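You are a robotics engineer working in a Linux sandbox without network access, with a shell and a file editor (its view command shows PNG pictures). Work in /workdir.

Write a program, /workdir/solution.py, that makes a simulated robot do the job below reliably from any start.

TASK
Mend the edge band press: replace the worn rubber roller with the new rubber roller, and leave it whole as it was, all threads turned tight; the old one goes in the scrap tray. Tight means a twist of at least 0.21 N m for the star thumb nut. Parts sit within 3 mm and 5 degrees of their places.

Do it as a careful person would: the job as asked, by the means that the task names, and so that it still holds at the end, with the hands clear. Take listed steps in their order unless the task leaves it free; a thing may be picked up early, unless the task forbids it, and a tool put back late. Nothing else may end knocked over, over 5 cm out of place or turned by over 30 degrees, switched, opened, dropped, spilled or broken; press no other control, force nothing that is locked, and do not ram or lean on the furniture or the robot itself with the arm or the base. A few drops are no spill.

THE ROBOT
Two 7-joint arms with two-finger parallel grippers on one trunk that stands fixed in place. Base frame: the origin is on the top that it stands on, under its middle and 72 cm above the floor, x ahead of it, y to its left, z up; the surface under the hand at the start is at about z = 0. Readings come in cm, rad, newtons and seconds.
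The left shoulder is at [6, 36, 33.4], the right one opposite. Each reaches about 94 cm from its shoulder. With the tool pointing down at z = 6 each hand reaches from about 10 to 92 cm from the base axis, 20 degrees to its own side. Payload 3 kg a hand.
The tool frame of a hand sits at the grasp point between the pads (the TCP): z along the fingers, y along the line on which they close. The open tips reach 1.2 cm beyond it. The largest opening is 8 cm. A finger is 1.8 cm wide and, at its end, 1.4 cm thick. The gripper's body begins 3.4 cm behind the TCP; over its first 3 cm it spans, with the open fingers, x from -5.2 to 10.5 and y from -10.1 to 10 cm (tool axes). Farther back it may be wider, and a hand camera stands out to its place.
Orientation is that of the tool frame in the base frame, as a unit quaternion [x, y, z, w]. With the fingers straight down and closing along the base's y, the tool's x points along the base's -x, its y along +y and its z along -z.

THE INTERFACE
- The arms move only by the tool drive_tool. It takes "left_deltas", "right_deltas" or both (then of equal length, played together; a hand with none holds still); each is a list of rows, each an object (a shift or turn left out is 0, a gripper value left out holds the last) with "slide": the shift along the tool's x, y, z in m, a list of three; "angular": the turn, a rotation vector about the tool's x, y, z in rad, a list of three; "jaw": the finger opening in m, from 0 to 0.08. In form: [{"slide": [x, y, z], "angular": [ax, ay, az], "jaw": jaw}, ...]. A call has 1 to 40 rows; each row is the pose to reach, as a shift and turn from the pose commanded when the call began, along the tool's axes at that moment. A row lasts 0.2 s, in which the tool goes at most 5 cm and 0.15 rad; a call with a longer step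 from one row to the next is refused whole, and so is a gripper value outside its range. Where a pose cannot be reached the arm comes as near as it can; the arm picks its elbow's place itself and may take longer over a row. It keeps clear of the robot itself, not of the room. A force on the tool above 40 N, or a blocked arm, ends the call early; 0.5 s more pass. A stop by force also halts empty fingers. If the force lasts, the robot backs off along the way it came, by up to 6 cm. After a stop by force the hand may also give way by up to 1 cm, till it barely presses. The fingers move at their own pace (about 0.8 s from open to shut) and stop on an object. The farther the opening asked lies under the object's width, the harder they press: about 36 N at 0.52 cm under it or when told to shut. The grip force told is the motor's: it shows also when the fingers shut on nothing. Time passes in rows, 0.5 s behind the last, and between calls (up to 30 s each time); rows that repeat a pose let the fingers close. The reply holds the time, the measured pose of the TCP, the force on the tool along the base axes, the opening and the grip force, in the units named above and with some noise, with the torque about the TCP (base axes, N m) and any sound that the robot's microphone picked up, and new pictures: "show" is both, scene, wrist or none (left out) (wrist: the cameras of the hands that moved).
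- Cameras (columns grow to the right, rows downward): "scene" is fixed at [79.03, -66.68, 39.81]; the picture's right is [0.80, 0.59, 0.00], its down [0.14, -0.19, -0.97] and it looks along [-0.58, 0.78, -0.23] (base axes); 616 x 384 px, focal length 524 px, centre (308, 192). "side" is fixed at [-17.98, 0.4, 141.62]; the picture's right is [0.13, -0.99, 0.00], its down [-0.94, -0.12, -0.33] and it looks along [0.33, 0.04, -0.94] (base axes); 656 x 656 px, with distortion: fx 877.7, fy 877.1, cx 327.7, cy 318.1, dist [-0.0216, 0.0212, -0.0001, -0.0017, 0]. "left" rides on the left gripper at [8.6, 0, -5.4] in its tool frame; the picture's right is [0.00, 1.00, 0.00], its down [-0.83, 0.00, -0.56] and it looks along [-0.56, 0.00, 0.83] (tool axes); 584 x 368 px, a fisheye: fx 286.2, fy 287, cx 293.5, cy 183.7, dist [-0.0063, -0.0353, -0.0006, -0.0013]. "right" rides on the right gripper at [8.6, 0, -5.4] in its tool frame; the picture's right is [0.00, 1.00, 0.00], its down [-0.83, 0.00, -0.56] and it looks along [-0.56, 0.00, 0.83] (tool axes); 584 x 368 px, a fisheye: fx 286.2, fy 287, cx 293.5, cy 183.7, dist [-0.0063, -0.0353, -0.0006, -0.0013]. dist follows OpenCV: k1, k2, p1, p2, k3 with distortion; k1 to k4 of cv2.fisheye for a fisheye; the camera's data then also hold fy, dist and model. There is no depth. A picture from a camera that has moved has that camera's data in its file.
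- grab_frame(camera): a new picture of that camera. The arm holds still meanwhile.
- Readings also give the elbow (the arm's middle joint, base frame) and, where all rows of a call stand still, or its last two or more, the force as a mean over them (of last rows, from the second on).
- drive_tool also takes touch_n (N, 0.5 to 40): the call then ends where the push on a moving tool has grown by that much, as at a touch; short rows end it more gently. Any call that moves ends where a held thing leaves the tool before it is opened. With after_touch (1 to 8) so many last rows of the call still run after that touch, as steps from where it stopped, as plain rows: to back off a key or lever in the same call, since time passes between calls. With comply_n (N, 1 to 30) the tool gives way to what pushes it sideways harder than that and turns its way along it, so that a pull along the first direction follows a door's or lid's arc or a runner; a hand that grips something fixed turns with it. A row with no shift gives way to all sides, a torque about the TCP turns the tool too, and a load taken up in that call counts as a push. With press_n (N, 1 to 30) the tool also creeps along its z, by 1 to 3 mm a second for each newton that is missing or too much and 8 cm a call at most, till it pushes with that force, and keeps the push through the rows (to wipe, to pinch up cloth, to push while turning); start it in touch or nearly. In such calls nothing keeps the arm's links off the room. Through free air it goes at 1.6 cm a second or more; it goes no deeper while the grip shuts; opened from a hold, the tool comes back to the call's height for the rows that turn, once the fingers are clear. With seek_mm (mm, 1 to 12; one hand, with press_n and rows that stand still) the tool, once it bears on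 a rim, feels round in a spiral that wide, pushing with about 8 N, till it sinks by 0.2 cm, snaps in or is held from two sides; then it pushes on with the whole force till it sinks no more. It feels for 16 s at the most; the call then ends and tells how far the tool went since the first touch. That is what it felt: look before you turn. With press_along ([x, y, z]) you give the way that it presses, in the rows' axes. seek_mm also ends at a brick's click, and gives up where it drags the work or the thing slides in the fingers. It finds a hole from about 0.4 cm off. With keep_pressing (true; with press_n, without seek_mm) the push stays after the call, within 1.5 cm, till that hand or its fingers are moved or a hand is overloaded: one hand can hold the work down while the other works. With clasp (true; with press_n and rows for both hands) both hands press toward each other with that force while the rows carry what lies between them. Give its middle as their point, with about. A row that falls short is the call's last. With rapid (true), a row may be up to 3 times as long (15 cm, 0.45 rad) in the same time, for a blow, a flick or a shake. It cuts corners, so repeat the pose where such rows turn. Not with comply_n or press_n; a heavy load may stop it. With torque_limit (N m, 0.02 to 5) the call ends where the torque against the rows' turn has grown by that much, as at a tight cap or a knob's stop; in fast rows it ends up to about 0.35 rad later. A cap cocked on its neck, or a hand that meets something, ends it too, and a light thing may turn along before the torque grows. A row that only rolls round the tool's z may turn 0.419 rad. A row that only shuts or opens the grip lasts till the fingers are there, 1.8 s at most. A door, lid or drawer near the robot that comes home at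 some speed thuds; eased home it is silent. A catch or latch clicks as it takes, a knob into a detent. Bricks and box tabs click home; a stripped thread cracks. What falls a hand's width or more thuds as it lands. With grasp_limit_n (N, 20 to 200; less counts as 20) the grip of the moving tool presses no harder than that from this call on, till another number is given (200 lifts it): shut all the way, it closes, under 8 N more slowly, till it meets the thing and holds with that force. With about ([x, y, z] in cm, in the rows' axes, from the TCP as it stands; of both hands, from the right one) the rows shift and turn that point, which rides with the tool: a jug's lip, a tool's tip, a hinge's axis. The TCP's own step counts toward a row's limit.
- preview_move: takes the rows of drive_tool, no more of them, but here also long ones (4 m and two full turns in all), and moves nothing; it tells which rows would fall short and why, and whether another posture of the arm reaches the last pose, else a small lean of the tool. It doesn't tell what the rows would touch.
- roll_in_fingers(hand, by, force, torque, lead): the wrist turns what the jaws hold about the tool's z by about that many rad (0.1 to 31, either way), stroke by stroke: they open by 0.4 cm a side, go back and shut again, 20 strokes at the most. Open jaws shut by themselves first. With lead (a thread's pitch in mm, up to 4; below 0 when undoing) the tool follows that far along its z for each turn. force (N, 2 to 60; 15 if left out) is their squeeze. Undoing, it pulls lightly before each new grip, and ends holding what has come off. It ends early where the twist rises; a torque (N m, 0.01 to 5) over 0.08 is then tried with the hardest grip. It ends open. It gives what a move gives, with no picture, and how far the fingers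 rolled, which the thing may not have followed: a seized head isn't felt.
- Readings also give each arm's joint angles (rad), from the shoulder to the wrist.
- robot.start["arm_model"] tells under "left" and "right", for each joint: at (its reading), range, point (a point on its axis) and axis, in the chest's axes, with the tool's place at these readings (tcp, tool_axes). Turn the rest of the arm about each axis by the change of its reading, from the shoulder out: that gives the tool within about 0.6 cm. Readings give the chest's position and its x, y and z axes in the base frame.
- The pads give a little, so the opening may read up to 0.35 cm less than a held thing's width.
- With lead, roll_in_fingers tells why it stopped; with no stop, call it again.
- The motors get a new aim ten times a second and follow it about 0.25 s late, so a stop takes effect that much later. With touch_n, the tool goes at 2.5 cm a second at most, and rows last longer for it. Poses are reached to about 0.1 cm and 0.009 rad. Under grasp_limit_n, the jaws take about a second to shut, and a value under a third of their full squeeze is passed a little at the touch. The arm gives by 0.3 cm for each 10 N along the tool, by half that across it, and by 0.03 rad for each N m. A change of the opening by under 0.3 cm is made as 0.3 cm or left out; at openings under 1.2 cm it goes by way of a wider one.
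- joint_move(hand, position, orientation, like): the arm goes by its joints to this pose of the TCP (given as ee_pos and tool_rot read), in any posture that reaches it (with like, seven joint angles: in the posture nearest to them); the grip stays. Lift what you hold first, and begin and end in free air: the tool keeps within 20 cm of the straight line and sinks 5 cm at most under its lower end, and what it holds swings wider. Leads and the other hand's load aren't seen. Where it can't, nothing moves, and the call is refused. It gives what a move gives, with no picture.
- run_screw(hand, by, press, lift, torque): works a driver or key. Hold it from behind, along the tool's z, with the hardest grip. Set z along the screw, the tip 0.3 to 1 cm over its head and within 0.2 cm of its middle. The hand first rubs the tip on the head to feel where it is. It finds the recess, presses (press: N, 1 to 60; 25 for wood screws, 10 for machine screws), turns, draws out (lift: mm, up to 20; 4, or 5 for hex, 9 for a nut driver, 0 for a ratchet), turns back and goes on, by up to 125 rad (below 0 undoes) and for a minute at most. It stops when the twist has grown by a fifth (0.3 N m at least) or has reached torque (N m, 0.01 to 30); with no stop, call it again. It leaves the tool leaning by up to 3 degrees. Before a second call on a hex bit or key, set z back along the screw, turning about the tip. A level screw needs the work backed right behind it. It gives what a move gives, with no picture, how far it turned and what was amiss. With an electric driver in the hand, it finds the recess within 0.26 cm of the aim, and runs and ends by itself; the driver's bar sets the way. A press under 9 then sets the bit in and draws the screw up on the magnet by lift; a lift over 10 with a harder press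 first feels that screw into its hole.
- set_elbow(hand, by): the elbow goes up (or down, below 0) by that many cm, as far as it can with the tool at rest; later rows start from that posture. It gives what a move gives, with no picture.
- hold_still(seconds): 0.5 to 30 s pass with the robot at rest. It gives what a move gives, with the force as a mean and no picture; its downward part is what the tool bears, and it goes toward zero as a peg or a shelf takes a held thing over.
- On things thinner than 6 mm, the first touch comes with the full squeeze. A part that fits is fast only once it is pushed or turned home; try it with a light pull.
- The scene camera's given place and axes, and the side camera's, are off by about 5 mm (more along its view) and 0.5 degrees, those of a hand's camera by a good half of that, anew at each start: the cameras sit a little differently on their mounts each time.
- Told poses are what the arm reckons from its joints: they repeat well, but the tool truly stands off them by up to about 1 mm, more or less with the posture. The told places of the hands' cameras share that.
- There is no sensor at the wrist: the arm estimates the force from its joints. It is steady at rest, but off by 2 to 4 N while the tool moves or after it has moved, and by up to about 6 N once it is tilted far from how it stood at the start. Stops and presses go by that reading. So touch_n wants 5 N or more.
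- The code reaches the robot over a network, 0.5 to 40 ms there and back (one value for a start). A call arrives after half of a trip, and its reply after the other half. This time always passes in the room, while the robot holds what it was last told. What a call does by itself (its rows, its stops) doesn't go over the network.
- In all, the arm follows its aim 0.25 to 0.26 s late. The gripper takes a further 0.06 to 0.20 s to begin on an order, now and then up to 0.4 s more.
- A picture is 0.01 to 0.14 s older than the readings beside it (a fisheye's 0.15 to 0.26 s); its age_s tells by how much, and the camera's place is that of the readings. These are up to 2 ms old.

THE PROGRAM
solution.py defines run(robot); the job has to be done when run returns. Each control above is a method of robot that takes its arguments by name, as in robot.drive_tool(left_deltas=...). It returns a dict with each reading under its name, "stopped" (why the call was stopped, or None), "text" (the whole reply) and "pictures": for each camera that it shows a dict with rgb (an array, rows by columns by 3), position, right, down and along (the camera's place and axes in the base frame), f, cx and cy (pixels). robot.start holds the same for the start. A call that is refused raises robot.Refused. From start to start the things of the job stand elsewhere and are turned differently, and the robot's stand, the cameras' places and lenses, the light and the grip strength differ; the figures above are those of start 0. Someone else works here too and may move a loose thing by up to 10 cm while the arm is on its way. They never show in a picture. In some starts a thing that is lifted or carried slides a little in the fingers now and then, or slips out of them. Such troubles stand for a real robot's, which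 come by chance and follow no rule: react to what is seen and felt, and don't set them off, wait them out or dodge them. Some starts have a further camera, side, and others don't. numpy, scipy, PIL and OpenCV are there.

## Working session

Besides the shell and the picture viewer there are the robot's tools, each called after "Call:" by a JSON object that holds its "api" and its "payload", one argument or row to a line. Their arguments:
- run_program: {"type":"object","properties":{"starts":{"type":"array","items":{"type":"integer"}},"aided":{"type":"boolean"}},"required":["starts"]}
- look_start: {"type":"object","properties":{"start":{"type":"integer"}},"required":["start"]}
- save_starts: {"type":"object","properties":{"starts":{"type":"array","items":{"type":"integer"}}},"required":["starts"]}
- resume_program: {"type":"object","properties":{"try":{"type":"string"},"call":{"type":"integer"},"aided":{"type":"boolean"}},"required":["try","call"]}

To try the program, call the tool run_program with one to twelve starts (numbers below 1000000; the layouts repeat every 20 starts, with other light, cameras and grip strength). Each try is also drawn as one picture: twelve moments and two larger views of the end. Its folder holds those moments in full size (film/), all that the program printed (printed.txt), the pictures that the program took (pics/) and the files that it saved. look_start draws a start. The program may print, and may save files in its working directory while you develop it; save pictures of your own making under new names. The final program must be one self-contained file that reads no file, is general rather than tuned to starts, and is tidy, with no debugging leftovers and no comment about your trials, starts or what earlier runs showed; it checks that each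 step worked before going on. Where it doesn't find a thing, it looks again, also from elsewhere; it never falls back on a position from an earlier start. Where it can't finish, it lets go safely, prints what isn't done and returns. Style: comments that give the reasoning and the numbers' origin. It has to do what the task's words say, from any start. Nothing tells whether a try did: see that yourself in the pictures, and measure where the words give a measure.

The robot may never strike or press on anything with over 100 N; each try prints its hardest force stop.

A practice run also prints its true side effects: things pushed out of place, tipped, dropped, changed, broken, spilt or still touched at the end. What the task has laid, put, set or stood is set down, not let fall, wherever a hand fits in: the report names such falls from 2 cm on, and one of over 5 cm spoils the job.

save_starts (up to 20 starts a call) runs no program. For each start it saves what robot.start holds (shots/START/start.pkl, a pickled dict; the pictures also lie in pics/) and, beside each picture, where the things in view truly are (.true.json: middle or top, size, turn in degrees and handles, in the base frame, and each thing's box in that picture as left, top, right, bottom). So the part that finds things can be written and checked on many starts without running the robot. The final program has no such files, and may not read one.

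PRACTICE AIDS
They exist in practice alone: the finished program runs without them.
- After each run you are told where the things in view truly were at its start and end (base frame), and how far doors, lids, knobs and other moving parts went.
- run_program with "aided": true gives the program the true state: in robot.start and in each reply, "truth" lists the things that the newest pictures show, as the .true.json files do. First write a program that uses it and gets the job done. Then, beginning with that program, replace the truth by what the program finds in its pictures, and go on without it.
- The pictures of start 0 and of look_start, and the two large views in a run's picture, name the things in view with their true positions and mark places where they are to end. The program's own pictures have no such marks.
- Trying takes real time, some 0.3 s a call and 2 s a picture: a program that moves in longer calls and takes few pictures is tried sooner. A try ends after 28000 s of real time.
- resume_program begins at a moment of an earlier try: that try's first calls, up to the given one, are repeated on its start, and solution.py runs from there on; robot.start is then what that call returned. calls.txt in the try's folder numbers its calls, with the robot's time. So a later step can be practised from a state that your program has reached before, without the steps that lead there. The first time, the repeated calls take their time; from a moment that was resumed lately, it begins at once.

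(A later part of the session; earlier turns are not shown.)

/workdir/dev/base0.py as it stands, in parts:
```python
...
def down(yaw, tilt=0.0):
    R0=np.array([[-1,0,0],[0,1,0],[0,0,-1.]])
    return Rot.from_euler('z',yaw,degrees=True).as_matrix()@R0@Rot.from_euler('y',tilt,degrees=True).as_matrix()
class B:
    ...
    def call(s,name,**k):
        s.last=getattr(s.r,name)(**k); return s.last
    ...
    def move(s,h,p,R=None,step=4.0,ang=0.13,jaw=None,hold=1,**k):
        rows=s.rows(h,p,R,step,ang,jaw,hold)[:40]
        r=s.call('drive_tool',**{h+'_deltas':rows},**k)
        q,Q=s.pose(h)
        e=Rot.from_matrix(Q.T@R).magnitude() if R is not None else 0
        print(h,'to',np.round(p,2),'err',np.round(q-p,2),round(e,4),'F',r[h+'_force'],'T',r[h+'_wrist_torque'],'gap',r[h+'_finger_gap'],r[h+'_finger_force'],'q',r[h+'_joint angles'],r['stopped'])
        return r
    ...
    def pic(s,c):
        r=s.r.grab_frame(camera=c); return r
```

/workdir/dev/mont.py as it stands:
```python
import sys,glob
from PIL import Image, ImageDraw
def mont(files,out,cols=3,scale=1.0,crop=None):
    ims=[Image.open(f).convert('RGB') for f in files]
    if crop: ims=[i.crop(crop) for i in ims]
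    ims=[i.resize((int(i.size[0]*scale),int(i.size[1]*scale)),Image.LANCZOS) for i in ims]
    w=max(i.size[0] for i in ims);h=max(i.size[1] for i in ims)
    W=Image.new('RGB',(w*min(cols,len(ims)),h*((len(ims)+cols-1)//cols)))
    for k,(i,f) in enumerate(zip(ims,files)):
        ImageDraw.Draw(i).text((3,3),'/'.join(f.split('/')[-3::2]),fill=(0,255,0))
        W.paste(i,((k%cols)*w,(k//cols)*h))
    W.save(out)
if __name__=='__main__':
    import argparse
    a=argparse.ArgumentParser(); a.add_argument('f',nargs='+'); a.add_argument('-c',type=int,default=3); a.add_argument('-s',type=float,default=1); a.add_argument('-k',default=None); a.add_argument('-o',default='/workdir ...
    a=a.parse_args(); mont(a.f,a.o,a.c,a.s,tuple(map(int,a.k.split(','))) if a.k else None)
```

```bash
cd /workdir; ls -la --time-style=full-iso runs/003_start2/ | head; head -n 8 runs/003_start2/printed.txt | cut -c1-700; cat runs/003_start2/calls.txt; python dev/mont.py $(ls runs/003_start2/pics/*.png | grep -v /000_) -k 150,150,450,368 -s 2
```

```text
total 1280
drwxr-xr-x 4 agent agent    4096 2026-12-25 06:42:18.214902511 +0000 .
drwxr-xr-x 4 agent agent    4096 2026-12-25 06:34:15.606882155 +0000 ..
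-rw-r--r-- 1 agent agent     366 1970-01-01 00:00:00.000000000 +0000 calls.txt
drwxr-xr-x 2 agent agent    4096 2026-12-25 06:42:18.206902510 +0000 film
-rw-r--r-- 1 agent agent 1281528 1970-01-01 00:00:00.000000000 +0000 film.png
drwxr-xr-x 2 agent agent    4096 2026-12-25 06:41:37.233672579 +0000 pics
-rw-r--r-- 1 agent agent    3983 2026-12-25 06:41:37.238900782 +0000 printed.txt
-rw-r--r-- 1 agent agent    2626 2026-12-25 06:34:15.614200378 +0000 solution.py
left to [35 45 38] err [ 0.   -0.01  0.  ] 0.0 F [-0.5, -0.5, 0.0] T [0.14, -0.23, -0.05] gap 8.01 0.0 q [-0.145, -0.833, -0.126, 2.663, -0.096, 1.307, -0.204] None
right to [27.9  3.2 25. ] err [ 0.02 -0.05  0.03] 0.0049 F [1.6, -0.8, 0.0] T [0.08, 0.12, 0.03] gap 8.01 0.1 q [0.735, -0.194, 0.326, 2.508, 0.082, 0.815, -0.051] None
right to [27.9  3.2 18. ] err [-0.03  0.05 -0.04] 0.0077 F [0.0, -0.1, 1.0] T [0.09, -0.08, 0.06] gap 4.99 0.1 q [0.719, -0.031, 0.346, 2.553, 0.021, 0.625, 0.005] None
right to [27.9  3.2 14.3] err [ 0.05 -0.05  0.05] 0.0034 F [1.6, -1.3, 0.8] T [0.15, 0.04, 0.14] gap 4.99 0.1 q [0.714, 0.061, 0.34, 2.571, -0.045, 0.513, 0.044] None
right jaw 2.0 pos [27.88, 3.18, 14.34] F [1.7, -1.6, 0.4] T [0.14, 0.01, 0.15] gap 3.15 19.1 None
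[([27.9, 22.8, 13.6], -90.0, 0), ([27.9, 3.2, 13.6], -90.0, 0)]
right jaw 4.0 pos [27.88, 3.18, 14.34] F [1.8, -1.6, 0.2] T [0.16, 0.03, 0.14] gap 3.95 0.1 None
{'stopped': None, 'time': 63.3, 'right_ee_pos': [27.92, 3.23, 14.55], 'right_tool_rot': [0.866, 0.501, -0.003, -0.002], 'right_force': [0.8, -0.1, 0.8], 'right_mean force': [0.78, -0.06, 0.93], 'right_wrist_torque': [-0.06, 0.19, -0.01], 'right_finger_gap': 4.84, 'right_finger_force': 0.1, 'right_joint angles': [0.436, 0.068, 0.614, 2.566, -0.065, 0.525, -3.086], 'right_elbow': [12.0, -27.89, 64.51], 'chest position': [-0.0, 0.01, 33.4], 'chest axes': [[1.0, 0.0, 0.0], [0.0, 1.0, 0.0], [0.0, 0.0, 1.0]], 'fingers rolled': -12.566, 'strokes': 5}
1 1.8 s drive_tool
2 4.3 s drive_tool
3 5.4 s drive_tool
4 5.4 s grab_frame
5 6.9 s drive_tool
6 6.9 s grab_frame
7 9.1 s drive_tool
8 9.1 s grab_frame
9 10.4 s drive_tool
10 63.3 s roll_in_fingers
11 63.3 s grab_frame
12 125.7 s roll_in_fingers
13 125.7 s grab_frame
14 187.8 s roll_in_fingers
15 187.8 s grab_frame
16 205.8 s roll_in_fingers
17 205.8 s grab_frame
```

View /workdir/pics/t.png

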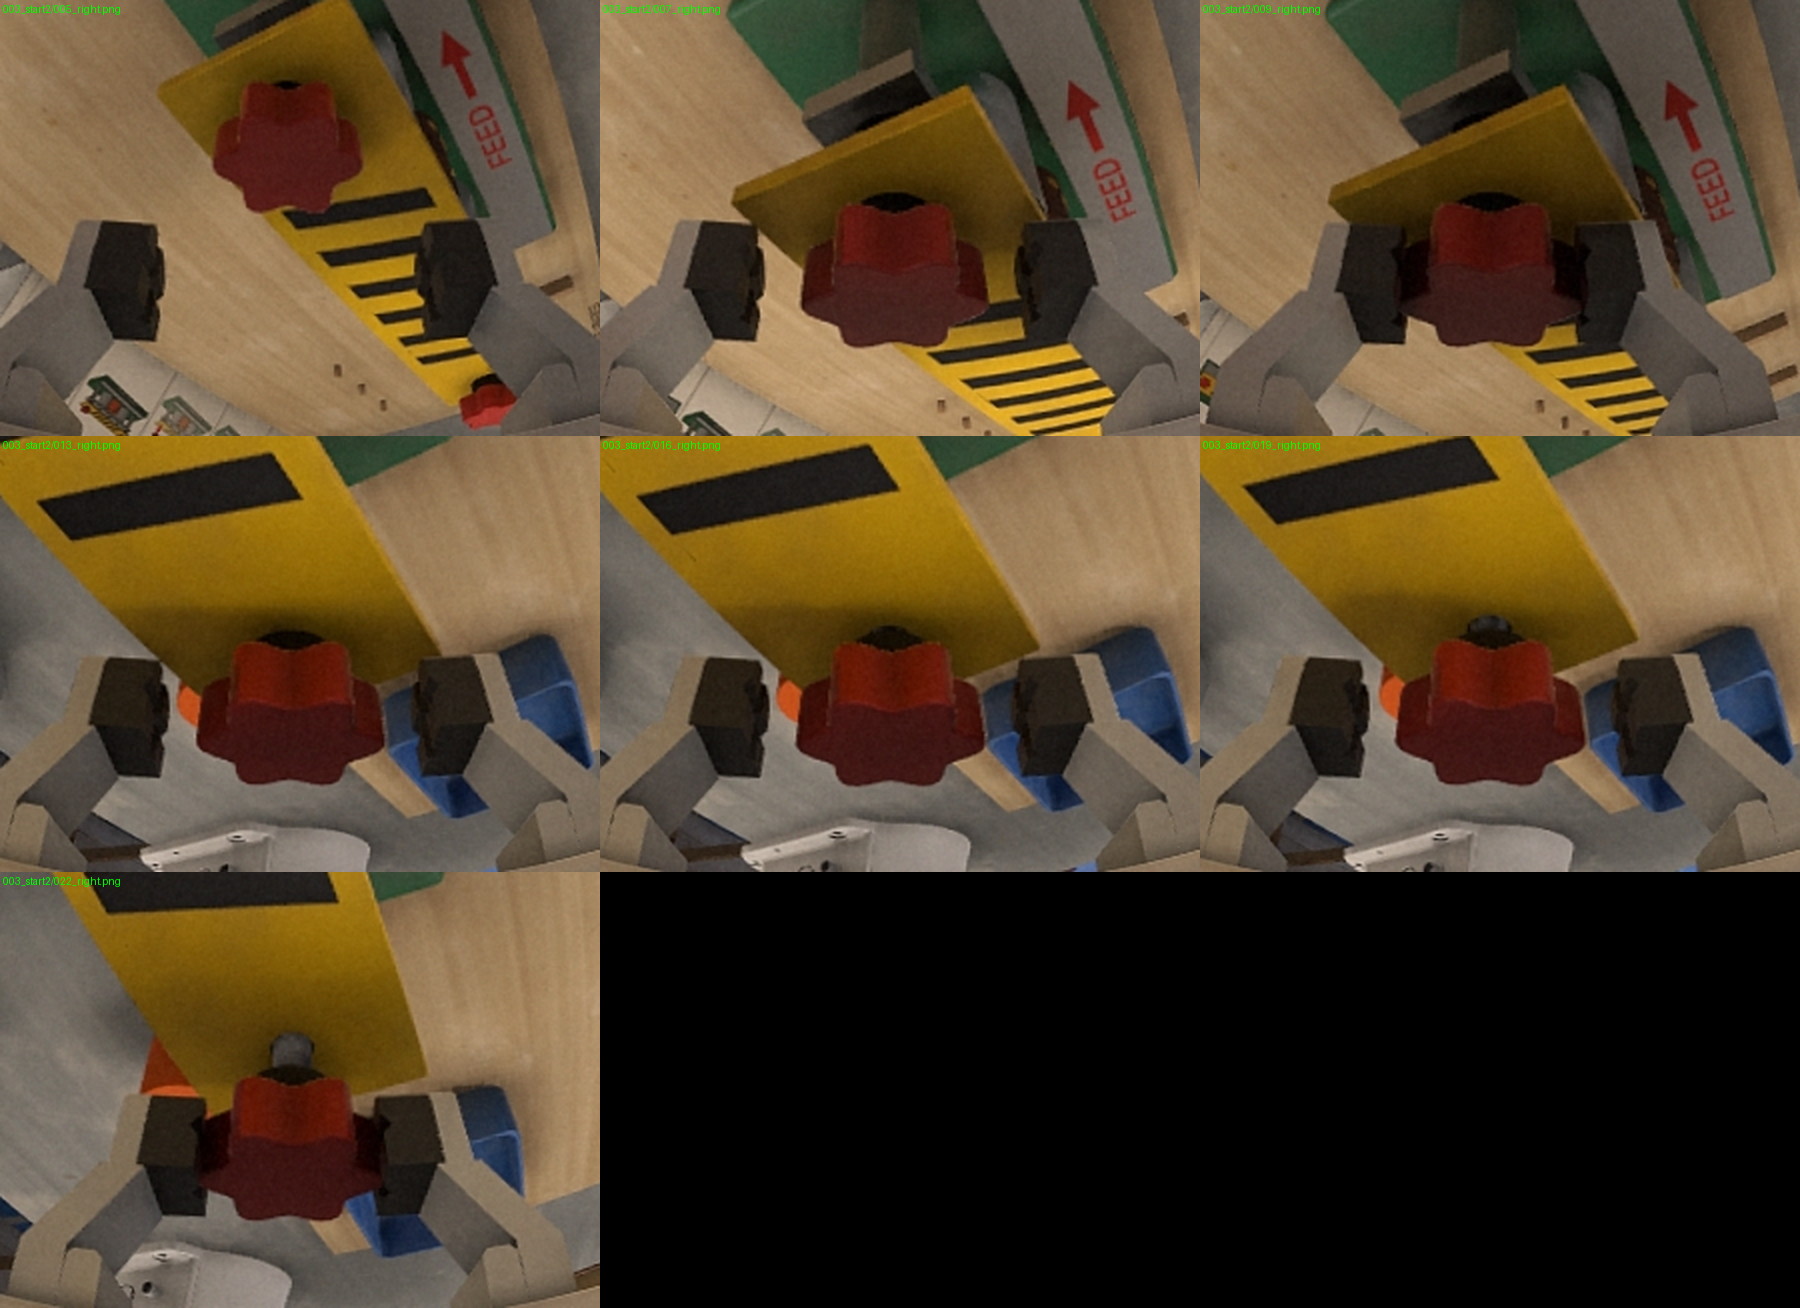

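```bash
cd /workdir; cat dev/base0.py > solution.py; cat >> solution.py <<'E'
import time
def tr(r,name):
    return [ (t['centre'],t['yaw'],t['tilt']) for t in r.get('truth',[]) if t['name']==name]
def st(b,h,tag=''):
    r=b.last
    print(tag,r['time'],r[h+'_ee_pos'],'F',r[h+'_force'],'T',r[h+'_wrist_torque'],'gap',r[h+'_finger_gap'],r[h+'_finger_force'],'q',r[h+'_joint angles'],r['stopped'],round(time.time()%10000,1))
def run(robot):
    b=B(robot); h='right'
    nuts=sorted([t['centre'] for t in robot.start['truth'] if t['name']=='star thumb nut'],key=lambda c:c[1])
    x,y,_=nuts[0]
    b.move('left',[35,55,38],down(0))
    b.move('right',[x,y,30],down(0))
    q7=b.last['right_joint angles'][6]
    yaw=np.degrees(q7-1.83)
    b.move('right',[x,y,18],down(yaw),jaw=4.2)
    b.move('right',[x,y,14.3],down(yaw),step=1)
    S=math.radians(300)
    for k in range(3):
        rows=[{'jaw':0.025}]+[{'angular':[0,0,-S*i/13]} for i in range(1,14)]
        b.call('drive_tool',right_deltas=rows+[rows[-1]]); st(b,h,'turn')
        rows=[{'jaw':0.038}]+[{'angular':[0,0,S*i/13]} for i in range(1,14)]
        rows+=[{'angular':[0,0,S],'slide':[0,0,-0.00104]}]
        b.call('drive_tool',right_deltas=rows); st(b,h,'back')
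    print(tr(b.pic('right'),'star thumb nut'),time.time()%10000)
    for k in range(2):
        rows=[{'jaw':0.025}]+[{'angular':[0,0,-S*i/13]} for i in range(1,14)]
        rows+=[dict(rows[-1]),dict(rows[-1],jaw=0.038)]
        rows+=[{'angular':[0,0,-S*i/13]} for i in range(12,-1,-1)]
        rows+=[{'slide':[0,0,-0.00104]}]
        b.call('drive_tool',right_deltas=rows); st(b,h,'both')
    print(tr(b.pic('right'),'star thumb nut'),time.time()%10000)
E
```

```text
(no output)
```

Call:
{"api": "run_program", "payload": {
  "starts": [2,1,7,13],
  "aided": true
}}

```text
start 2: the program ran to its end; ended at 47 s after 14 calls; force stops 0; side effects: none; picture: runs/004_start2/film.png
truly, at the start (base frame, cm): steel roller middle [27.9, 18.0, 6.8], turned -90.0 degrees; steel roller middle [27.9, 8.0, 6.8], turned -90.0 degrees; new rubber roller middle [19.8, -5.6, 3.8], turned -106.0 degrees; brass collar middle [27.9, 13.0, 8.8], turned -90.0 degrees; roller yoke middle [27.9, 13.0, 9.8], turned -90.0 degrees; spacer sleeve middle [27.9, 22.8, 11.1], turned -90.0 degrees; spacer sleeve middle [27.9, 3.2, 11.1], turned -90.0 degrees; finger guard middle [27.9, 13.0, 12.3], turned -90.0 degrees; star thumb nut middle [27.9, 22.8, 13.6], turned -90.0 degrees; star thumb nut middle [27.9, 3.2, 13.6], turned -90.0 degrees; worn rubber roller middle [27.9, 13.0, 6.2], turned -90.0 degrees; scrap top [28.9, -19.0, 2.2], turned -90.0 degrees; hinge leaflet middle [64.4, -9.5, 13.3], turned -90.0 degrees; lid middle [81.0, 11.0, 23.6], turned 70.0 degrees; white spirit bottle middle [81.0, 11.0, 12.2], turned 70.0 degrees; press leaflet middle [64.4, 35.5, 13.3], turned -90.0 degrees
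truly, at the end (base frame, cm): steel roller middle [27.9, 18.0, 6.8], turned -90.0 degrees; steel roller middle [27.9, 8.0, 6.8], turned -90.0 degrees; new rubber roller middle [19.8, -5.6, 3.8], turned -106.0 degrees; brass collar middle [27.9, 13.0, 8.8], turned -90.0 degrees; roller yoke middle [27.9, 13.0, 9.8], turned -90.0 degrees; spacer sleeve middle [27.9, 22.8, 11.1], turned -90.0 degrees; spacer sleeve middle [27.9, 3.2, 11.1], turned -90.0 degrees; finger guard middle [27.9, 13.0, 12.3], turned -90.0 degrees; star thumb nut middle [27.9, 22.8, 13.6], turned -90.0 degrees; star thumb nut middle [27.9, 3.2, 14.1], turned -33.0 degrees; worn rubber roller middle [27.9, 13.0, 6.2], turned -90.0 degrees; scrap top [28.9, -19.0, 2.2], turned -90.0 degrees; press base middle [27.4, 13.0, 7.8], turned -90.0 degrees; press job board middle [36.9, 13.0, 1.9], turned -90.0 degrees; scrap tray middle [28.9, -19.0, 3.6], turned -90.0 degrees; hinge leaflet middle [64.4, -9.5, 13.3], turned -90.0 degrees
left to [35 55 38] err [-0.06 -0.06 -0.01] 0.0 F [-1.0, -1.5, 0.5] T [0.38, -0.22, 0.1] gap 8.01 0.0 q [-0.243, -0.702, -0.283, 2.567, -0.188, 1.262, -0.401] None
right to [27.9  3.2 30. ] err [ 0.01 -0.05  0.01] 0.0 F [2.0, -0.3, 0.6] T [0.03, 0.18, 0.06] gap 8.01 0.1 q [0.705, -0.274, 0.346, 2.44, 0.112, 0.963, 0.974] None
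right to [27.9  3.2 18. ] err [-0.03  0.06  0.02] 0.0045 F [0.9, -0.4, 1.0] T [-0.02, 0.11, 0.16] gap 4.21 0.1 q [0.595, -0.037, 0.469, 2.555, 0.024, 0.625, 1.902] None
right to [27.9  3.2 14.3] err [0.02 0.   0.  ] 0.0047 F [0.6, 0.0, 0.8] T [-0.06, 0.12, 0.13] gap 4.21 0.1 q [0.59, 0.065, 0.461, 2.574, -0.054, 0.504, 1.955] None
turn 11.6 [27.86, 3.15, 14.41] F [0.2, -1.7, 3.4] T [0.03, -0.02, -0.04] gap 3.04 38.6 q [0.257, 0.08, 0.789, 2.569, -0.115, 0.518, -3.245] None 1100.5
back 15.4 [27.9, 3.14, 14.37] F [1.5, -1.2, 1.3] T [0.0, 0.11, -0.06] gap 3.85 0.1 q [0.602, 0.063, 0.45, 2.574, -0.052, 0.508, 1.953] None 1104.8
turn 19.6 [27.88, 3.16, 14.46] F [-3.1, -3.9, 5.8] T [0.0, 0.16, -0.09] gap 3.04 39.3 q [0.288, 0.075, 0.759, 2.571, -0.103, 0.518, -3.248] None 1121.6
back 23.7 [27.91, 3.15, 14.5] F [0.8, -0.2, 0.0] T [0.0, 0.1, 0.03] gap 3.85 0.0 q [0.607, 0.058, 0.445, 2.574, -0.052, 0.51, 1.957] None 1126.6
turn 27.8 [27.89, 3.16, 14.6] F [-3.0, -3.3, 6.5] T [0.08, 0.05, 0.03] gap 3.04 39.4 q [0.312, 0.07, 0.737, 2.569, -0.093, 0.524, -3.26] None 1142.3
back 31.9 [27.9, 3.18, 14.63] F [0.0, -0.6, -0.4] T [0.01, -0.15, 0.09] gap 3.85 0.1 q [0.611, 0.054, 0.445, 2.573, -0.051, 0.518, 1.96] None 1147.1
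[([27.9, 22.8, 13.6], -90.0, 0), ([27.9, 3.2, 13.9], 87.0, 0)] 1154.4491550922394
both 39.5 [27.9, 3.18, 14.65] F [0.5, 0.3, 0.4] T [0.05, 0.01, 0.13] gap 3.85 0.0 q [0.607, 0.056, 0.447, 2.571, -0.04, 0.52, 1.95] None 1173.3
both 47.0 [27.91, 3.16, 14.76] F [0.8, -1.7, 0.8] T [0.12, 0.17, -0.03] gap 3.85 0.2 q [0.604, 0.051, 0.45, 2.576, -0.044, 0.515, 1.95] None 1193.5
[([27.9, 22.8, 13.6], -90.0, 0), ([27.9, 3.2, 14.1], -33.0, 0)] 1194.814353942871

start 1: the program ran to its end; ended at 45 s after 14 calls; force stops 0; side effects: none; picture: runs/004_start1/film.png
truly, at the start (base frame, cm): steel roller middle [22.9, 23.0, 6.8], turned -90.0 degrees; steel roller middle [22.9, 13.0, 6.8], turned -90.0 degrees; new rubber roller middle [19.9, -1.0, 3.8], turned -90.0 degrees; brass collar middle [22.9, 18.0, 8.8], turned -90.0 degrees; roller yoke middle [22.9, 18.0, 9.8], turned -90.0 degrees; spacer sleeve middle [22.9, 27.8, 11.1], turned -90.0 degrees; spacer sleeve middle [22.9, 8.2, 11.1], turned -90.0 degrees; finger guard middle [22.9, 18.0, 12.3], turned -90.0 degrees; star thumb nut middle [22.9, 27.8, 13.6], turned -90.0 degrees; star thumb nut middle [22.9, 8.2, 13.6], turned -90.0 degrees; worn rubber roller middle [22.9, 18.0, 6.2], turned -90.0 degrees; scrap top [23.9, -14.0, 2.2], turned -90.0 degrees; lid middle [76.0, 16.0, 23.6], turned 70.0 degrees; hinge leaflet middle [59.4, -4.5, 13.3], turned -90.0 degrees; white spirit bottle middle [76.0, 16.0, 12.2], turned 70.0 degrees; press leaflet middle [59.4, 40.5, 13.3], turned -90.0 degrees
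truly, at the end (base frame, cm): steel roller middle [22.9, 23.0, 6.8], turned -90.0 degrees; steel roller middle [22.9, 13.0, 6.8], turned -90.0 degrees; new rubber roller middle [19.9, -1.0, 3.8], turned -90.0 degrees; brass collar middle [22.9, 18.0, 8.8], turned -90.0 degrees; roller yoke middle [22.9, 18.0, 9.8], turned -90.0 degrees; spacer sleeve middle [22.9, 27.8, 11.1], turned -90.0 degrees; spacer sleeve middle [22.9, 8.2, 11.1], turned -90.0 degrees; finger guard middle [22.9, 18.0, 12.3], turned -90.0 degrees; star thumb nut middle [22.9, 27.8, 13.6], turned -90.0 degrees; star thumb nut middle [22.9, 8.2, 14.1], turned -24.0 degrees; worn rubber roller middle [22.9, 18.0, 6.2], turned -90.0 degrees; scrap top [23.9, -14.0, 2.2], turned -90.0 degrees; press base middle [22.4, 18.0, 7.8], turned -90.0 degrees; press job board middle [31.9, 18.0, 1.9], turned -90.0 degrees; scrap tray middle [23.9, -14.0, 3.6], turned -90.0 degrees; hinge leaflet middle [59.4, -4.5, 13.3], turned -90.0 degrees
left to [35 55 38] err [ 0.03 -0.05  0.01] 0.0 F [1.0, -0.3, 1.6] T [0.06, 0.11, 0.08] gap 8.01 0.0 q [-0.443, -0.674, -0.113, 2.567, -0.073, 1.246, -0.51] None
right to [22.9  8.2 30. ] err [-0.03  0.02  0.02] 0.0 F [-0.7, 0.6, -0.8] T [-0.01, -0.06, -0.04] gap 8.01 0.1 q [0.822, -0.197, 0.374, 2.363, 0.086, 0.963, 1.141] None
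right to [22.9  8.2 18. ] err [-0.04  0.01  0.02] 0.0029 F [-0.2, -0.2, -1.4] T [0.13, -0.07, 0.03] gap 4.2 0.0 q [0.766, 0.03, 0.44, 2.482, -0.023, 0.63, 1.913] None
right to [22.9  8.2 14.3] err [ 0.07 -0.04 -0.02] 0.0072 F [-0.2, 0.4, -0.8] T [0.01, -0.04, -0.01] gap 4.2 0.0 q [0.768, 0.129, 0.424, 2.485, -0.098, 0.545, 1.962] None
turn 10.9 [22.87, 8.13, 14.4] F [-3.7, -2.9, 2.5] T [-0.06, -0.11, 0.12] gap 3.09 24.8 q [0.148, 0.225, 1.019, 2.48, -0.356, 0.574, -3.093] None 1099.9
back 15.5 [22.91, 8.2, 14.38] F [-0.5, 1.7, -1.7] T [-0.19, -0.08, 0.01] gap 3.79 0.2 q [0.806, 0.124, 0.389, 2.489, -0.094, 0.539, 1.965] None 1107.2
turn 19.6 [22.87, 8.18, 14.49] F [-1.2, -3.6, 2.8] T [-0.07, 0.16, -0.14] gap 3.08 24.6 q [0.168, 0.216, 1.004, 2.48, -0.344, 0.572, -3.1] None 1121.9
back 23.8 [22.9, 8.21, 14.5] F [-0.9, 0.9, -1.3] T [-0.12, -0.11, -0.08] gap 3.77 0.0 q [0.803, 0.122, 0.393, 2.487, -0.093, 0.546, 1.96] None 1127.7
turn 27.5 [22.88, 8.16, 14.6] F [-0.8, -1.0, 2.0] T [-0.12, -0.05, -0.01] gap 3.06 25.3 q [0.176, 0.208, 0.995, 2.482, -0.321, 0.569, -3.117] None 1140.8
back 31.2 [22.93, 8.17, 14.61] F [0.6, 0.8, -1.4] T [-0.08, 0.12, 0.04] gap 3.76 0.1 q [0.798, 0.119, 0.398, 2.489, -0.087, 0.546, 1.958] None 1144.9
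[([22.9, 27.8, 13.6], -90.0, 0), ([22.9, 8.2, 13.9], 94.0, 0)] 1153.3859317302704
both 38.2 [22.94, 8.18, 14.71] F [0.4, 0.3, -1.1] T [0.07, 0.01, 0.07] gap 3.76 0.1 q [0.796, 0.115, 0.4, 2.489, -0.089, 0.55, 1.96] None 1169.7
both 45.1 [22.94, 8.2, 14.83] F [-0.4, 0.4, -2.0] T [-0.07, 0.02, -0.08] gap 3.76 0.1 q [0.81, 0.113, 0.386, 2.487, -0.073, 0.555, 1.948] None 1187.0
[([22.9, 27.8, 13.6], -90.0, 0), ([22.9, 8.2, 14.1], -24.0, 0)] 1188.2530455589294

start 7: the program ran to its end; ended at 46 s after 14 calls; force stops 0; side effects: none; picture: runs/004_start7/film.png
truly, at the start (base frame, cm): steel roller middle [27.9, 8.0, 6.8], turned -90.0 degrees; steel roller middle [27.9, -2.0, 6.8], turned -90.0 degrees; new rubber roller middle [15.2, -18.4, 2.2], turned 94.0 degrees; brass collar middle [27.9, 3.0, 8.8], turned -90.0 degrees; roller yoke middle [27.9, 3.0, 9.8], turned -90.0 degrees; spacer sleeve middle [27.9, -6.8, 11.1], turned -90.0 degrees; finger guard middle [27.9, 3.0, 12.3], turned -90.0 degrees; star thumb nut middle [27.9, 12.8, 13.6], turned -90.0 degrees; star thumb nut middle [27.9, -6.8, 13.6], turned -90.0 degrees; worn rubber roller middle [27.9, 3.0, 6.2], turned -90.0 degrees; scrap top [29.9, -21.3, 2.2], turned 6.0 degrees; press leaflet middle [64.4, 25.5, 13.3], turned -90.0 degrees; lid middle [81.0, 1.0, 23.6], turned 70.0 degrees; hinge leaflet middle [64.4, -19.5, 13.3], turned -90.0 degrees; scrap tray middle [29.9, -21.3, 3.6], turned 6.0 degrees; white spirit bottle middle [81.0, 1.0, 12.2], turned 70.0 degrees
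truly, at the end (base frame, cm): steel roller middle [27.9, 8.0, 6.8], turned -90.0 degrees; steel roller middle [27.9, -2.0, 6.8], turned -90.0 degrees; new rubber roller middle [15.2, -18.4, 2.2], turned 94.0 degrees; brass collar middle [27.9, 3.0, 8.8], turned -90.0 degrees; roller yoke middle [27.9, 3.0, 9.8], turned -90.0 degrees; spacer sleeve middle [27.9, -6.8, 11.1], turned -90.0 degrees; finger guard middle [27.9, 3.0, 12.3], turned -90.0 degrees; star thumb nut middle [27.9, 12.8, 13.6], turned -90.0 degrees; star thumb nut middle [27.9, -6.8, 14.1], turned -25.0 degrees; worn rubber roller middle [27.9, 3.0, 6.2], turned -90.0 degrees; scrap top [29.9, -21.3, 2.2], turned 6.0 degrees; press base middle [27.4, 3.0, 7.8], turned -90.0 degrees; scrap tray middle [29.9, -21.3, 3.6], turned 6.0 degrees; press job board middle [36.9, 3.0, 1.9], turned -90.0 degrees; hinge leaflet middle [64.4, -19.5, 13.3], turned -90.0 degrees
left to [35 55 38] err [-0.04 -0.05 -0.02] 0.002 F [-0.4, -0.6, 1.4] T [0.16, -0.14, 0.04] gap 8.01 0.0 q [-0.204, -0.707, -0.314, 2.566, -0.211, 1.265, -0.382] None
right to [27.9 -6.8 30. ] err [-0.02 -0.06 -0.02] 0.002 F [0.0, -2.4, -0.8] T [0.09, 0.04, -0.01] gap 8.01 0.1 q [0.428, -0.6, 0.485, 2.674, 0.311, 1.033, 0.674] None
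right to [27.9 -6.8 18. ] err [0.03 0.02 0.06] 0.0058 F [-1.7, -0.8, -0.3] T [0.03, -0.11, -0.09] gap 4.2 0.1 q [0.159, -0.379, 0.852, 2.8, 0.48, 0.66, 1.737] None
right to [27.9 -6.8 14.3] err [ 0.02  0.   -0.02] 0.0048 F [-0.1, -1.5, -0.9] T [0.07, 0.15, -0.03] gap 4.2 0.1 q [0.075, -0.232, 0.942, 2.822, 0.398, 0.492, 1.801] None
turn 12.9 [27.89, -6.81, 14.39] F [-1.2, -1.1, 2.8] T [-0.12, 0.13, -0.05] gap 3.11 28.7 q [0.798, -0.155, 0.141, 2.838, 0.049, 0.457, -3.19] None 1101.3
back 17.1 [27.91, -6.83, 14.34] F [-1.9, -0.2, -1.3] T [-0.09, -0.07, -0.02] gap 3.81 0.0 q [0.131, -0.223, 0.881, 2.829, 0.375, 0.48, 1.824] None 1107.4
turn 20.8 [27.88, -6.82, 14.44] F [-1.3, -2.0, 3.2] T [-0.08, -0.02, 0.0] gap 3.11 25.1 q [0.834, -0.157, 0.101, 2.84, 0.038, 0.454, -3.182] None 1121.0
back 24.6 [27.9, -6.84, 14.46] F [-0.1, -0.7, -0.5] T [-0.06, 0.0, 0.09] gap 3.81 0.1 q [0.145, -0.225, 0.864, 2.827, 0.365, 0.487, 1.833] None 1124.8
turn 28.3 [27.93, -6.78, 14.52] F [-0.6, -1.5, 3.0] T [0.03, 0.01, 0.03] gap 3.11 24.4 q [0.845, -0.159, 0.091, 2.84, 0.033, 0.456, -3.185] None 1135.9
back 32.1 [27.92, -6.81, 14.55] F [-1.1, -1.1, -0.3] T [-0.03, -0.03, 0.0] gap 3.81 0.1 q [0.152, -0.227, 0.857, 2.826, 0.358, 0.492, 1.838] None 1139.4
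[([27.9, 12.8, 13.6], -90.0, 0), ([27.9, -6.8, 13.9], 93.0, 0)] 1142.873783826828
both 39.3 [27.93, -6.77, 14.68] F [-0.6, -1.8, -1.6] T [0.11, -0.04, -0.02] gap 3.81 0.0 q [0.154, -0.232, 0.857, 2.827, 0.377, 0.492, 1.822] None 1156.2
both 46.3 [27.92, -6.8, 14.77] F [-1.1, -1.7, 0.2] T [0.11, 0.01, 0.02] gap 3.77 0.0 q [0.169, -0.236, 0.841, 2.829, 0.367, 0.49, 1.834] None 1171.2
[([27.9, 12.8, 13.6], -90.0, 0), ([27.9, -6.8, 14.1], -25.0, 0)] 1173.0286524295807

start 13: the program ran to its end; ended at 43 s after 14 calls; force stops 0; side effects: none; picture: runs/004_start13/film.png
truly, at the start (base frame, cm): steel roller middle [27.9, 28.0, 6.8], turned -90.0 degrees; steel roller middle [27.9, 18.0, 6.8], turned -90.0 degrees; new rubber roller middle [37.1, 18.8, 3.8], turned -66.0 degrees; brass collar middle [27.9, 23.0, 8.8], turned -90.0 degrees; roller yoke middle [27.9, 23.0, 9.8], turned -90.0 degrees; spacer sleeve middle [27.9, 32.8, 11.1], turned -90.0 degrees; spacer sleeve middle [27.9, 13.2, 11.1], turned -90.0 degrees; finger guard middle [27.9, 23.0, 12.3], turned -90.0 degrees; star thumb nut middle [27.9, 32.8, 13.6], turned -90.0 degrees; star thumb nut middle [27.9, 13.2, 13.6], turned -90.0 degrees; worn rubber roller middle [27.9, 23.0, 6.2], turned -90.0 degrees; scrap top [28.9, -9.0, 2.2], turned -90.0 degrees; hinge leaflet middle [64.4, 0.5, 13.3], turned -90.0 degrees; press leaflet middle [64.4, 45.5, 13.3], turned -90.0 degrees; lid middle [81.0, 21.0, 23.6], turned 70.0 degrees; scrap tray middle [28.9, -9.0, 3.6], turned -90.0 degrees
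truly, at the end (base frame, cm): steel roller middle [27.9, 28.0, 6.8], turned -90.0 degrees; steel roller middle [27.9, 18.0, 6.8], turned -90.0 degrees; new rubber roller middle [37.1, 18.8, 3.8], turned -66.0 degrees; brass collar middle [27.9, 23.0, 8.8], turned -90.0 degrees; roller yoke middle [27.9, 23.0, 9.8], turned -90.0 degrees; spacer sleeve middle [27.9, 32.8, 11.1], turned -90.0 degrees; spacer sleeve middle [27.9, 13.2, 11.1], turned -90.0 degrees; finger guard middle [27.9, 23.0, 12.3], turned -90.0 degrees; star thumb nut middle [27.9, 32.8, 13.6], turned -90.0 degrees; star thumb nut middle [27.9, 13.2, 14.1], turned -27.0 degrees; worn rubber roller middle [27.9, 23.0, 6.2], turned -90.0 degrees; scrap top [28.9, -9.0, 2.2], turned -90.0 degrees; press base middle [27.4, 23.0, 7.8], turned -90.0 degrees; press job board middle [36.9, 23.0, 1.9], turned -90.0 degrees; scrap tray middle [28.9, -9.0, 3.6], turned -90.0 degrees; hinge leaflet middle [64.4, 0.5, 13.3], turned -90.0 degrees
left to [35 55 38] err [-0.02 -0.01 -0.01] 0.0028 F [-1.0, -0.5, 1.2] T [-0.13, -0.23, 0.18] gap 7.99 0.1 q [-0.312, -0.688, -0.225, 2.566, -0.15, 1.257, -0.442] None
right to [27.9 13.2 30. ] err [-0.02 -0.05  0.  ] 0.0 F [-0.4, -0.8, 0.4] T [-0.04, 0.07, 0.18] gap 7.99 0.0 q [0.834, 0.005, 0.318, 2.15, -0.003, 0.988, 1.154] None
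right to [27.9 13.2 18. ] err [0.07 0.03 0.04] 0.0044 F [0.4, -1.4, 0.9] T [0.04, 0.28, 0.12] gap 4.19 0.1 q [0.869, 0.201, 0.283, 2.25, -0.089, 0.705, 1.888] None
right to [27.9 13.2 14.3] err [-0.01  0.   -0.05] 0.0077 F [-0.1, -1.2, 1.4] T [-0.09, 0.17, 0.11] gap 4.19 0.0 q [0.876, 0.278, 0.271, 2.264, -0.117, 0.614, 1.913] None
turn 10.6 [27.9, 13.23, 14.4] F [-0.2, -2.7, 3.5] T [-0.03, -0.03, 0.07] gap 3.08 36.3 q [0.058, 0.579, 1.098, 2.217, -0.761, 0.789, -2.894] None 1096.7
back 14.3 [27.91, 13.21, 14.38] F [0.6, -1.0, 0.0] T [0.09, 0.23, 0.08] gap 3.78 0.1 q [0.901, 0.274, 0.248, 2.264, -0.115, 0.614, 1.916] None 1101.0
turn 18.0 [27.91, 13.18, 14.48] F [-0.9, -3.1, 3.6] T [0.09, 0.06, 0.0] gap 3.08 36.6 q [0.07, 0.559, 1.082, 2.222, -0.731, 0.773, -2.909] None 1115.0
back 21.7 [27.92, 13.27, 14.45] F [-0.7, -1.6, 0.1] T [-0.01, 0.07, 0.09] gap 3.78 0.1 q [0.913, 0.271, 0.236, 2.264, -0.106, 0.614, 1.913] None 1119.0
turn 25.4 [27.94, 13.24, 14.57] F [0.4, -1.3, 0.8] T [-0.03, 0.08, 0.02] gap 3.08 35.6 q [0.08, 0.545, 1.07, 2.222, -0.712, 0.768, -2.925] None 1131.8
back 29.1 [27.94, 13.21, 14.58] F [0.2, -1.4, 0.7] T [0.06, 0.11, 0.03] gap 3.76 0.1 q [0.918, 0.267, 0.23, 2.265, -0.101, 0.616, 1.904] None 1135.5
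[([27.9, 32.8, 13.6], -90.0, 0), ([27.9, 13.2, 13.9], 91.0, 0)] 1137.7408163547516
both 36.0 [27.88, 13.24, 14.64] F [-0.5, -1.8, 0.1] T [0.14, 0.11, -0.02] gap 3.76 0.1 q [0.92, 0.267, 0.229, 2.264, -0.096, 0.62, 1.899] None 1151.7
both 42.9 [27.87, 13.23, 14.8] F [0.4, -0.9, 0.6] T [-0.03, 0.2, 0.03] gap 3.76 0.1 q [0.923, 0.262, 0.225, 2.265, -0.103, 0.62, 1.906] None 1167.1
[([27.9, 32.8, 13.6], -90.0, 0), ([27.9, 13.2, 14.1], -27.0, 0)] 1169.2203660011292
```

```bash
cd /workdir; ls -d runs/*; for d in runs/004*; do cat $d/printed.txt | cut -c1-260; done
```

```text
runs/002_start2
runs/003_start2
runs/004_start1
runs/004_start13
runs/004_start2
runs/004_start7
left to [35 55 38] err [ 0.03 -0.05  0.01] 0.0 F [1.0, -0.3, 1.6] T [0.06, 0.11, 0.08] gap 8.01 0.0 q [-0.443, -0.674, -0.113, 2.567, -0.073, 1.246, -0.51] None
right to [22.9  8.2 30. ] err [-0.03  0.02  0.02] 0.0 F [-0.7, 0.6, -0.8] T [-0.01, -0.06, -0.04] gap 8.01 0.1 q [0.822, -0.197, 0.374, 2.363, 0.086, 0.963, 1.141] None
right to [22.9  8.2 18. ] err [-0.04  0.01  0.02] 0.0029 F [-0.2, -0.2, -1.4] T [0.13, -0.07, 0.03] gap 4.2 0.0 q [0.766, 0.03, 0.44, 2.482, -0.023, 0.63, 1.913] None
right to [22.9  8.2 14.3] err [ 0.07 -0.04 -0.02] 0.0072 F [-0.2, 0.4, -0.8] T [0.01, -0.04, -0.01] gap 4.2 0.0 q [0.768, 0.129, 0.424, 2.485, -0.098, 0.545, 1.962] None
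turn 10.9 [22.87, 8.13, 14.4] F [-3.7, -2.9, 2.5] T [-0.06, -0.11, 0.12] gap 3.09 24.8 q [0.148, 0.225, 1.019, 2.48, -0.356, 0.574, -3.093] None 1099.9
back 15.5 [22.91, 8.2, 14.38] F [-0.5, 1.7, -1.7] T [-0.19, -0.08, 0.01] gap 3.79 0.2 q [0.806, 0.124, 0.389, 2.489, -0.094, 0.539, 1.965] None 1107.2
turn 19.6 [22.87, 8.18, 14.49] F [-1.2, -3.6, 2.8] T [-0.07, 0.16, -0.14] gap 3.08 24.6 q [0.168, 0.216, 1.004, 2.48, -0.344, 0.572, -3.1] None 1121.9
back 23.8 [22.9, 8.21, 14.5] F [-0.9, 0.9, -1.3] T [-0.12, -0.11, -0.08] gap 3.77 0.0 q [0.803, 0.122, 0.393, 2.487, -0.093, 0.546, 1.96] None 1127.7
turn 27.5 [22.88, 8.16, 14.6] F [-0.8, -1.0, 2.0] T [-0.12, -0.05, -0.01] gap 3.06 25.3 q [0.176, 0.208, 0.995, 2.482, -0.321, 0.569, -3.117] None 1140.8
back 31.2 [22.93, 8.17, 14.61] F [0.6, 0.8, -1.4] T [-0.08, 0.12, 0.04] gap 3.76 0.1 q [0.798, 0.119, 0.398, 2.489, -0.087, 0.546, 1.958] None 1144.9
[([22.9, 27.8, 13.6], -90.0, 0), ([22.9, 8.2, 13.9], 94.0, 0)] 1153.3859317302704
both 38.2 [22.94, 8.18, 14.71] F [0.4, 0.3, -1.1] T [0.07, 0.01, 0.07] gap 3.76 0.1 q [0.796, 0.115, 0.4, 2.489, -0.089, 0.55, 1.96] None 1169.7
both 45.1 [22.94, 8.2, 14.83] F [-0.4, 0.4, -2.0] T [-0.07, 0.02, -0.08] gap 3.76 0.1 q [0.81, 0.113, 0.386, 2.487, -0.073, 0.555, 1.948] None 1187.0
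[([22.9, 27.8, 13.6], -90.0, 0), ([22.9, 8.2, 14.1], -24.0, 0)] 1188.2530455589294
left to [35 55 38] err [-0.02 -0.01 -0.01] 0.0028 F [-1.0, -0.5, 1.2] T [-0.13, -0.23, 0.18] gap 7.99 0.1 q [-0.312, -0.688, -0.225, 2.566, -0.15, 1.257, -0.442] None
right to [27.9 13.2 30. ] err [-0.02 -0.05  0.  ] 0.0 F [-0.4, -0.8, 0.4] T [-0.04, 0.07, 0.18] gap 7.99 0.0 q [0.834, 0.005, 0.318, 2.15, -0.003, 0.988, 1.154] None
right to [27.9 13.2 18. ] err [0.07 0.03 0.04] 0.0044 F [0.4, -1.4, 0.9] T [0.04, 0.28, 0.12] gap 4.19 0.1 q [0.869, 0.201, 0.283, 2.25, -0.089, 0.705, 1.888] None
right to [27.9 13.2 14.3] err [-0.01  0.   -0.05] 0.0077 F [-0.1, -1.2, 1.4] T [-0.09, 0.17, 0.11] gap 4.19 0.0 q [0.876, 0.278, 0.271, 2.264, -0.117, 0.614, 1.913] None
turn 10.6 [27.9, 13.23, 14.4] F [-0.2, -2.7, 3.5] T [-0.03, -0.03, 0.07] gap 3.08 36.3 q [0.058, 0.579, 1.098, 2.217, -0.761, 0.789, -2.894] None 1096.7
back 14.3 [27.91, 13.21, 14.38] F [0.6, -1.0, 0.0] T [0.09, 0.23, 0.08] gap 3.78 0.1 q [0.901, 0.274, 0.248, 2.264, -0.115, 0.614, 1.916] None 1101.0
turn 18.0 [27.91, 13.18, 14.48] F [-0.9, -3.1, 3.6] T [0.09, 0.06, 0.0] gap 3.08 36.6 q [0.07, 0.559, 1.082, 2.222, -0.731, 0.773, -2.909] None 1115.0
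back 21.7 [27.92, 13.27, 14.45] F [-0.7, -1.6, 0.1] T [-0.01, 0.07, 0.09] gap 3.78 0.1 q [0.913, 0.271, 0.236, 2.264, -0.106, 0.614, 1.913] None 1119.0
turn 25.4 [27.94, 13.24, 14.57] F [0.4, -1.3, 0.8] T [-0.03, 0.08, 0.02] gap 3.08 35.6 q [0.08, 0.545, 1.07, 2.222, -0.712, 0.768, -2.925] None 1131.8
back 29.1 [27.94, 13.21, 14.58] F [0.2, -1.4, 0.7] T [0.06, 0.11, 0.03] gap 3.76 0.1 q [0.918, 0.267, 0.23, 2.265, -0.101, 0.616, 1.904] None 1135.5
[([27.9, 32.8, 13.6], -90.0, 0), ([27.9, 13.2, 13.9], 91.0, 0)] 1137.7408163547516
both 36.0 [27.88, 13.24, 14.64] F [-0.5, -1.8, 0.1] T [0.14, 0.11, -0.02] gap 3.76 0.1 q [0.92, 0.267, 0.229, 2.264, -0.096, 0.62, 1.899] None 1151.7
both 42.9 [27.87, 13.23, 14.8] F [0.4, -0.9, 0.6] T [-0.03, 0.2, 0.03] gap 3.76 0.1 q [0.923, 0.262, 0.225, 2.265, -0.103, 0.62, 1.906] None 1167.1
[([27.9, 32.8, 13.6], -90.0, 0), ([27.9, 13.2, 14.1], -27.0, 0)] 1169.2203660011292
left to [35 55 38] err [-0.06 -0.06 -0.01] 0.0 F [-1.0, -1.5, 0.5] T [0.38, -0.22, 0.1] gap 8.01 0.0 q [-0.243, -0.702, -0.283, 2.567, -0.188, 1.262, -0.401] None
right to [27.9  3.2 30. ] err [ 0.01 -0.05  0.01] 0.0 F [2.0, -0.3, 0.6] T [0.03, 0.18, 0.06] gap 8.01 0.1 q [0.705, -0.274, 0.346, 2.44, 0.112, 0.963, 0.974] None
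right to [27.9  3.2 18. ] err [-0.03  0.06  0.02] 0.0045 F [0.9, -0.4, 1.0] T [-0.02, 0.11, 0.16] gap 4.21 0.1 q [0.595, -0.037, 0.469, 2.555, 0.024, 0.625, 1.902] None
right to [27.9  3.2 14.3] err [0.02 0.   0.  ] 0.0047 F [0.6, 0.0, 0.8] T [-0.06, 0.12, 0.13] gap 4.21 0.1 q [0.59, 0.065, 0.461, 2.574, -0.054, 0.504, 1.955] None
turn 11.6 [27.86, 3.15, 14.41] F [0.2, -1.7, 3.4] T [0.03, -0.02, -0.04] gap 3.04 38.6 q [0.257, 0.08, 0.789, 2.569, -0.115, 0.518, -3.245] None 1100.5
back 15.4 [27.9, 3.14, 14.37] F [1.5, -1.2, 1.3] T [0.0, 0.11, -0.06] gap 3.85 0.1 q [0.602, 0.063, 0.45, 2.574, -0.052, 0.508, 1.953] None 1104.8
turn 19.6 [27.88, 3.16, 14.46] F [-3.1, -3.9, 5.8] T [0.0, 0.16, -0.09] gap 3.04 39.3 q [0.288, 0.075, 0.759, 2.571, -0.103, 0.518, -3.248] None 1121.6
back 23.7 [27.91, 3.15, 14.5] F [0.8, -0.2, 0.0] T [0.0, 0.1, 0.03] gap 3.85 0.0 q [0.607, 0.058, 0.445, 2.574, -0.052, 0.51, 1.957] None 1126.6
turn 27.8 [27.89, 3.16, 14.6] F [-3.0, -3.3, 6.5] T [0.08, 0.05, 0.03] gap 3.04 39.4 q [0.312, 0.07, 0.737, 2.569, -0.093, 0.524, -3.26] None 1142.3
back 31.9 [27.9, 3.18, 14.63] F [0.0, -0.6, -0.4] T [0.01, -0.15, 0.09] gap 3.85 0.1 q [0.611, 0.054, 0.445, 2.573, -0.051, 0.518, 1.96] None 1147.1
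[([27.9, 22.8, 13.6], -90.0, 0), ([27.9, 3.2, 13.9], 87.0, 0)] 1154.4491550922394
both 39.5 [27.9, 3.18, 14.65] F [0.5, 0.3, 0.4] T [0.05, 0.01, 0.13] gap 3.85 0.0 q [0.607, 0.056, 0.447, 2.571, -0.04, 0.52, 1.95] None 1173.3
both 47.0 [27.91, 3.16, 14.76] F [0.8, -1.7, 0.8] T [0.12, 0.17, -0.03] gap 3.85 0.2 q [0.604, 0.051, 0.45, 2.576, -0.044, 0.515, 1.95] None 1193.5
[([27.9, 22.8, 13.6], -90.0, 0), ([27.9, 3.2, 14.1], -33.0, 0)] 1194.814353942871
left to [35 55 38] err [-0.04 -0.05 -0.02] 0.002 F [-0.4, -0.6, 1.4] T [0.16, -0.14, 0.04] gap 8.01 0.0 q [-0.204, -0.707, -0.314, 2.566, -0.211, 1.265, -0.382] None
right to [27.9 -6.8 30. ] err [-0.02 -0.06 -0.02] 0.002 F [0.0, -2.4, -0.8] T [0.09, 0.04, -0.01] gap 8.01 0.1 q [0.428, -0.6, 0.485, 2.674, 0.311, 1.033, 0.674] None
right to [27.9 -6.8 18. ] err [0.03 0.02 0.06] 0.0058 F [-1.7, -0.8, -0.3] T [0.03, -0.11, -0.09] gap 4.2 0.1 q [0.159, -0.379, 0.852, 2.8, 0.48, 0.66, 1.737] None
right to [27.9 -6.8 14.3] err [ 0.02  0.   -0.02] 0.0048 F [-0.1, -1.5, -0.9] T [0.07, 0.15, -0.03] gap 4.2 0.1 q [0.075, -0.232, 0.942, 2.822, 0.398, 0.492, 1.801] None
turn 12.9 [27.89, -6.81, 14.39] F [-1.2, -1.1, 2.8] T [-0.12, 0.13, -0.05] gap 3.11 28.7 q [0.798, -0.155, 0.141, 2.838, 0.049, 0.457, -3.19] None 1101.3
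back 17.1 [27.91, -6.83, 14.34] F [-1.9, -0.2, -1.3] T [-0.09, -0.07, -0.02] gap 3.81 0.0 q [0.131, -0.223, 0.881, 2.829, 0.375, 0.48, 1.824] None 1107.4
turn 20.8 [27.88, -6.82, 14.44] F [-1.3, -2.0, 3.2] T [-0.08, -0.02, 0.0] gap 3.11 25.1 q [0.834, -0.157, 0.101, 2.84, 0.038, 0.454, -3.182] None 1121.0
back 24.6 [27.9, -6.84, 14.46] F [-0.1, -0.7, -0.5] T [-0.06, 0.0, 0.09] gap 3.81 0.1 q [0.145, -0.225, 0.864, 2.827, 0.365, 0.487, 1.833] None 1124.8
turn 28.3 [27.93, -6.78, 14.52] F [-0.6, -1.5, 3.0] T [0.03, 0.01, 0.03] gap 3.11 24.4 q [0.845, -0.159, 0.091, 2.84, 0.033, 0.456, -3.185] None 1135.9
back 32.1 [27.92, -6.81, 14.55] F [-1.1, -1.1, -0.3] T [-0.03, -0.03, 0.0] gap 3.81 0.1 q [0.152, -0.227, 0.857, 2.826, 0.358, 0.492, 1.838] None 1139.4
[([27.9, 12.8, 13.6], -90.0, 0), ([27.9, -6.8, 13.9], 93.0, 0)] 1142.873783826828
both 39.3 [27.93, -6.77, 14.68] F [-0.6, -1.8, -1.6] T [0.11, -0.04, -0.02] gap 3.81 0.0 q [0.154, -0.232, 0.857, 2.827, 0.377, 0.492, 1.822] None 1156.2
both 46.3 [27.92, -6.8, 14.77] F [-1.1, -1.7, 0.2] T [0.11, 0.01, 0.02] gap 3.77 0.0 q [0.169, -0.236, 0.841, 2.829, 0.367, 0.49, 1.834] None 1171.2
[([27.9, 12.8, 13.6], -90.0, 0), ([27.9, -6.8, 14.1], -25.0, 0)] 1173.0286524295807
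```

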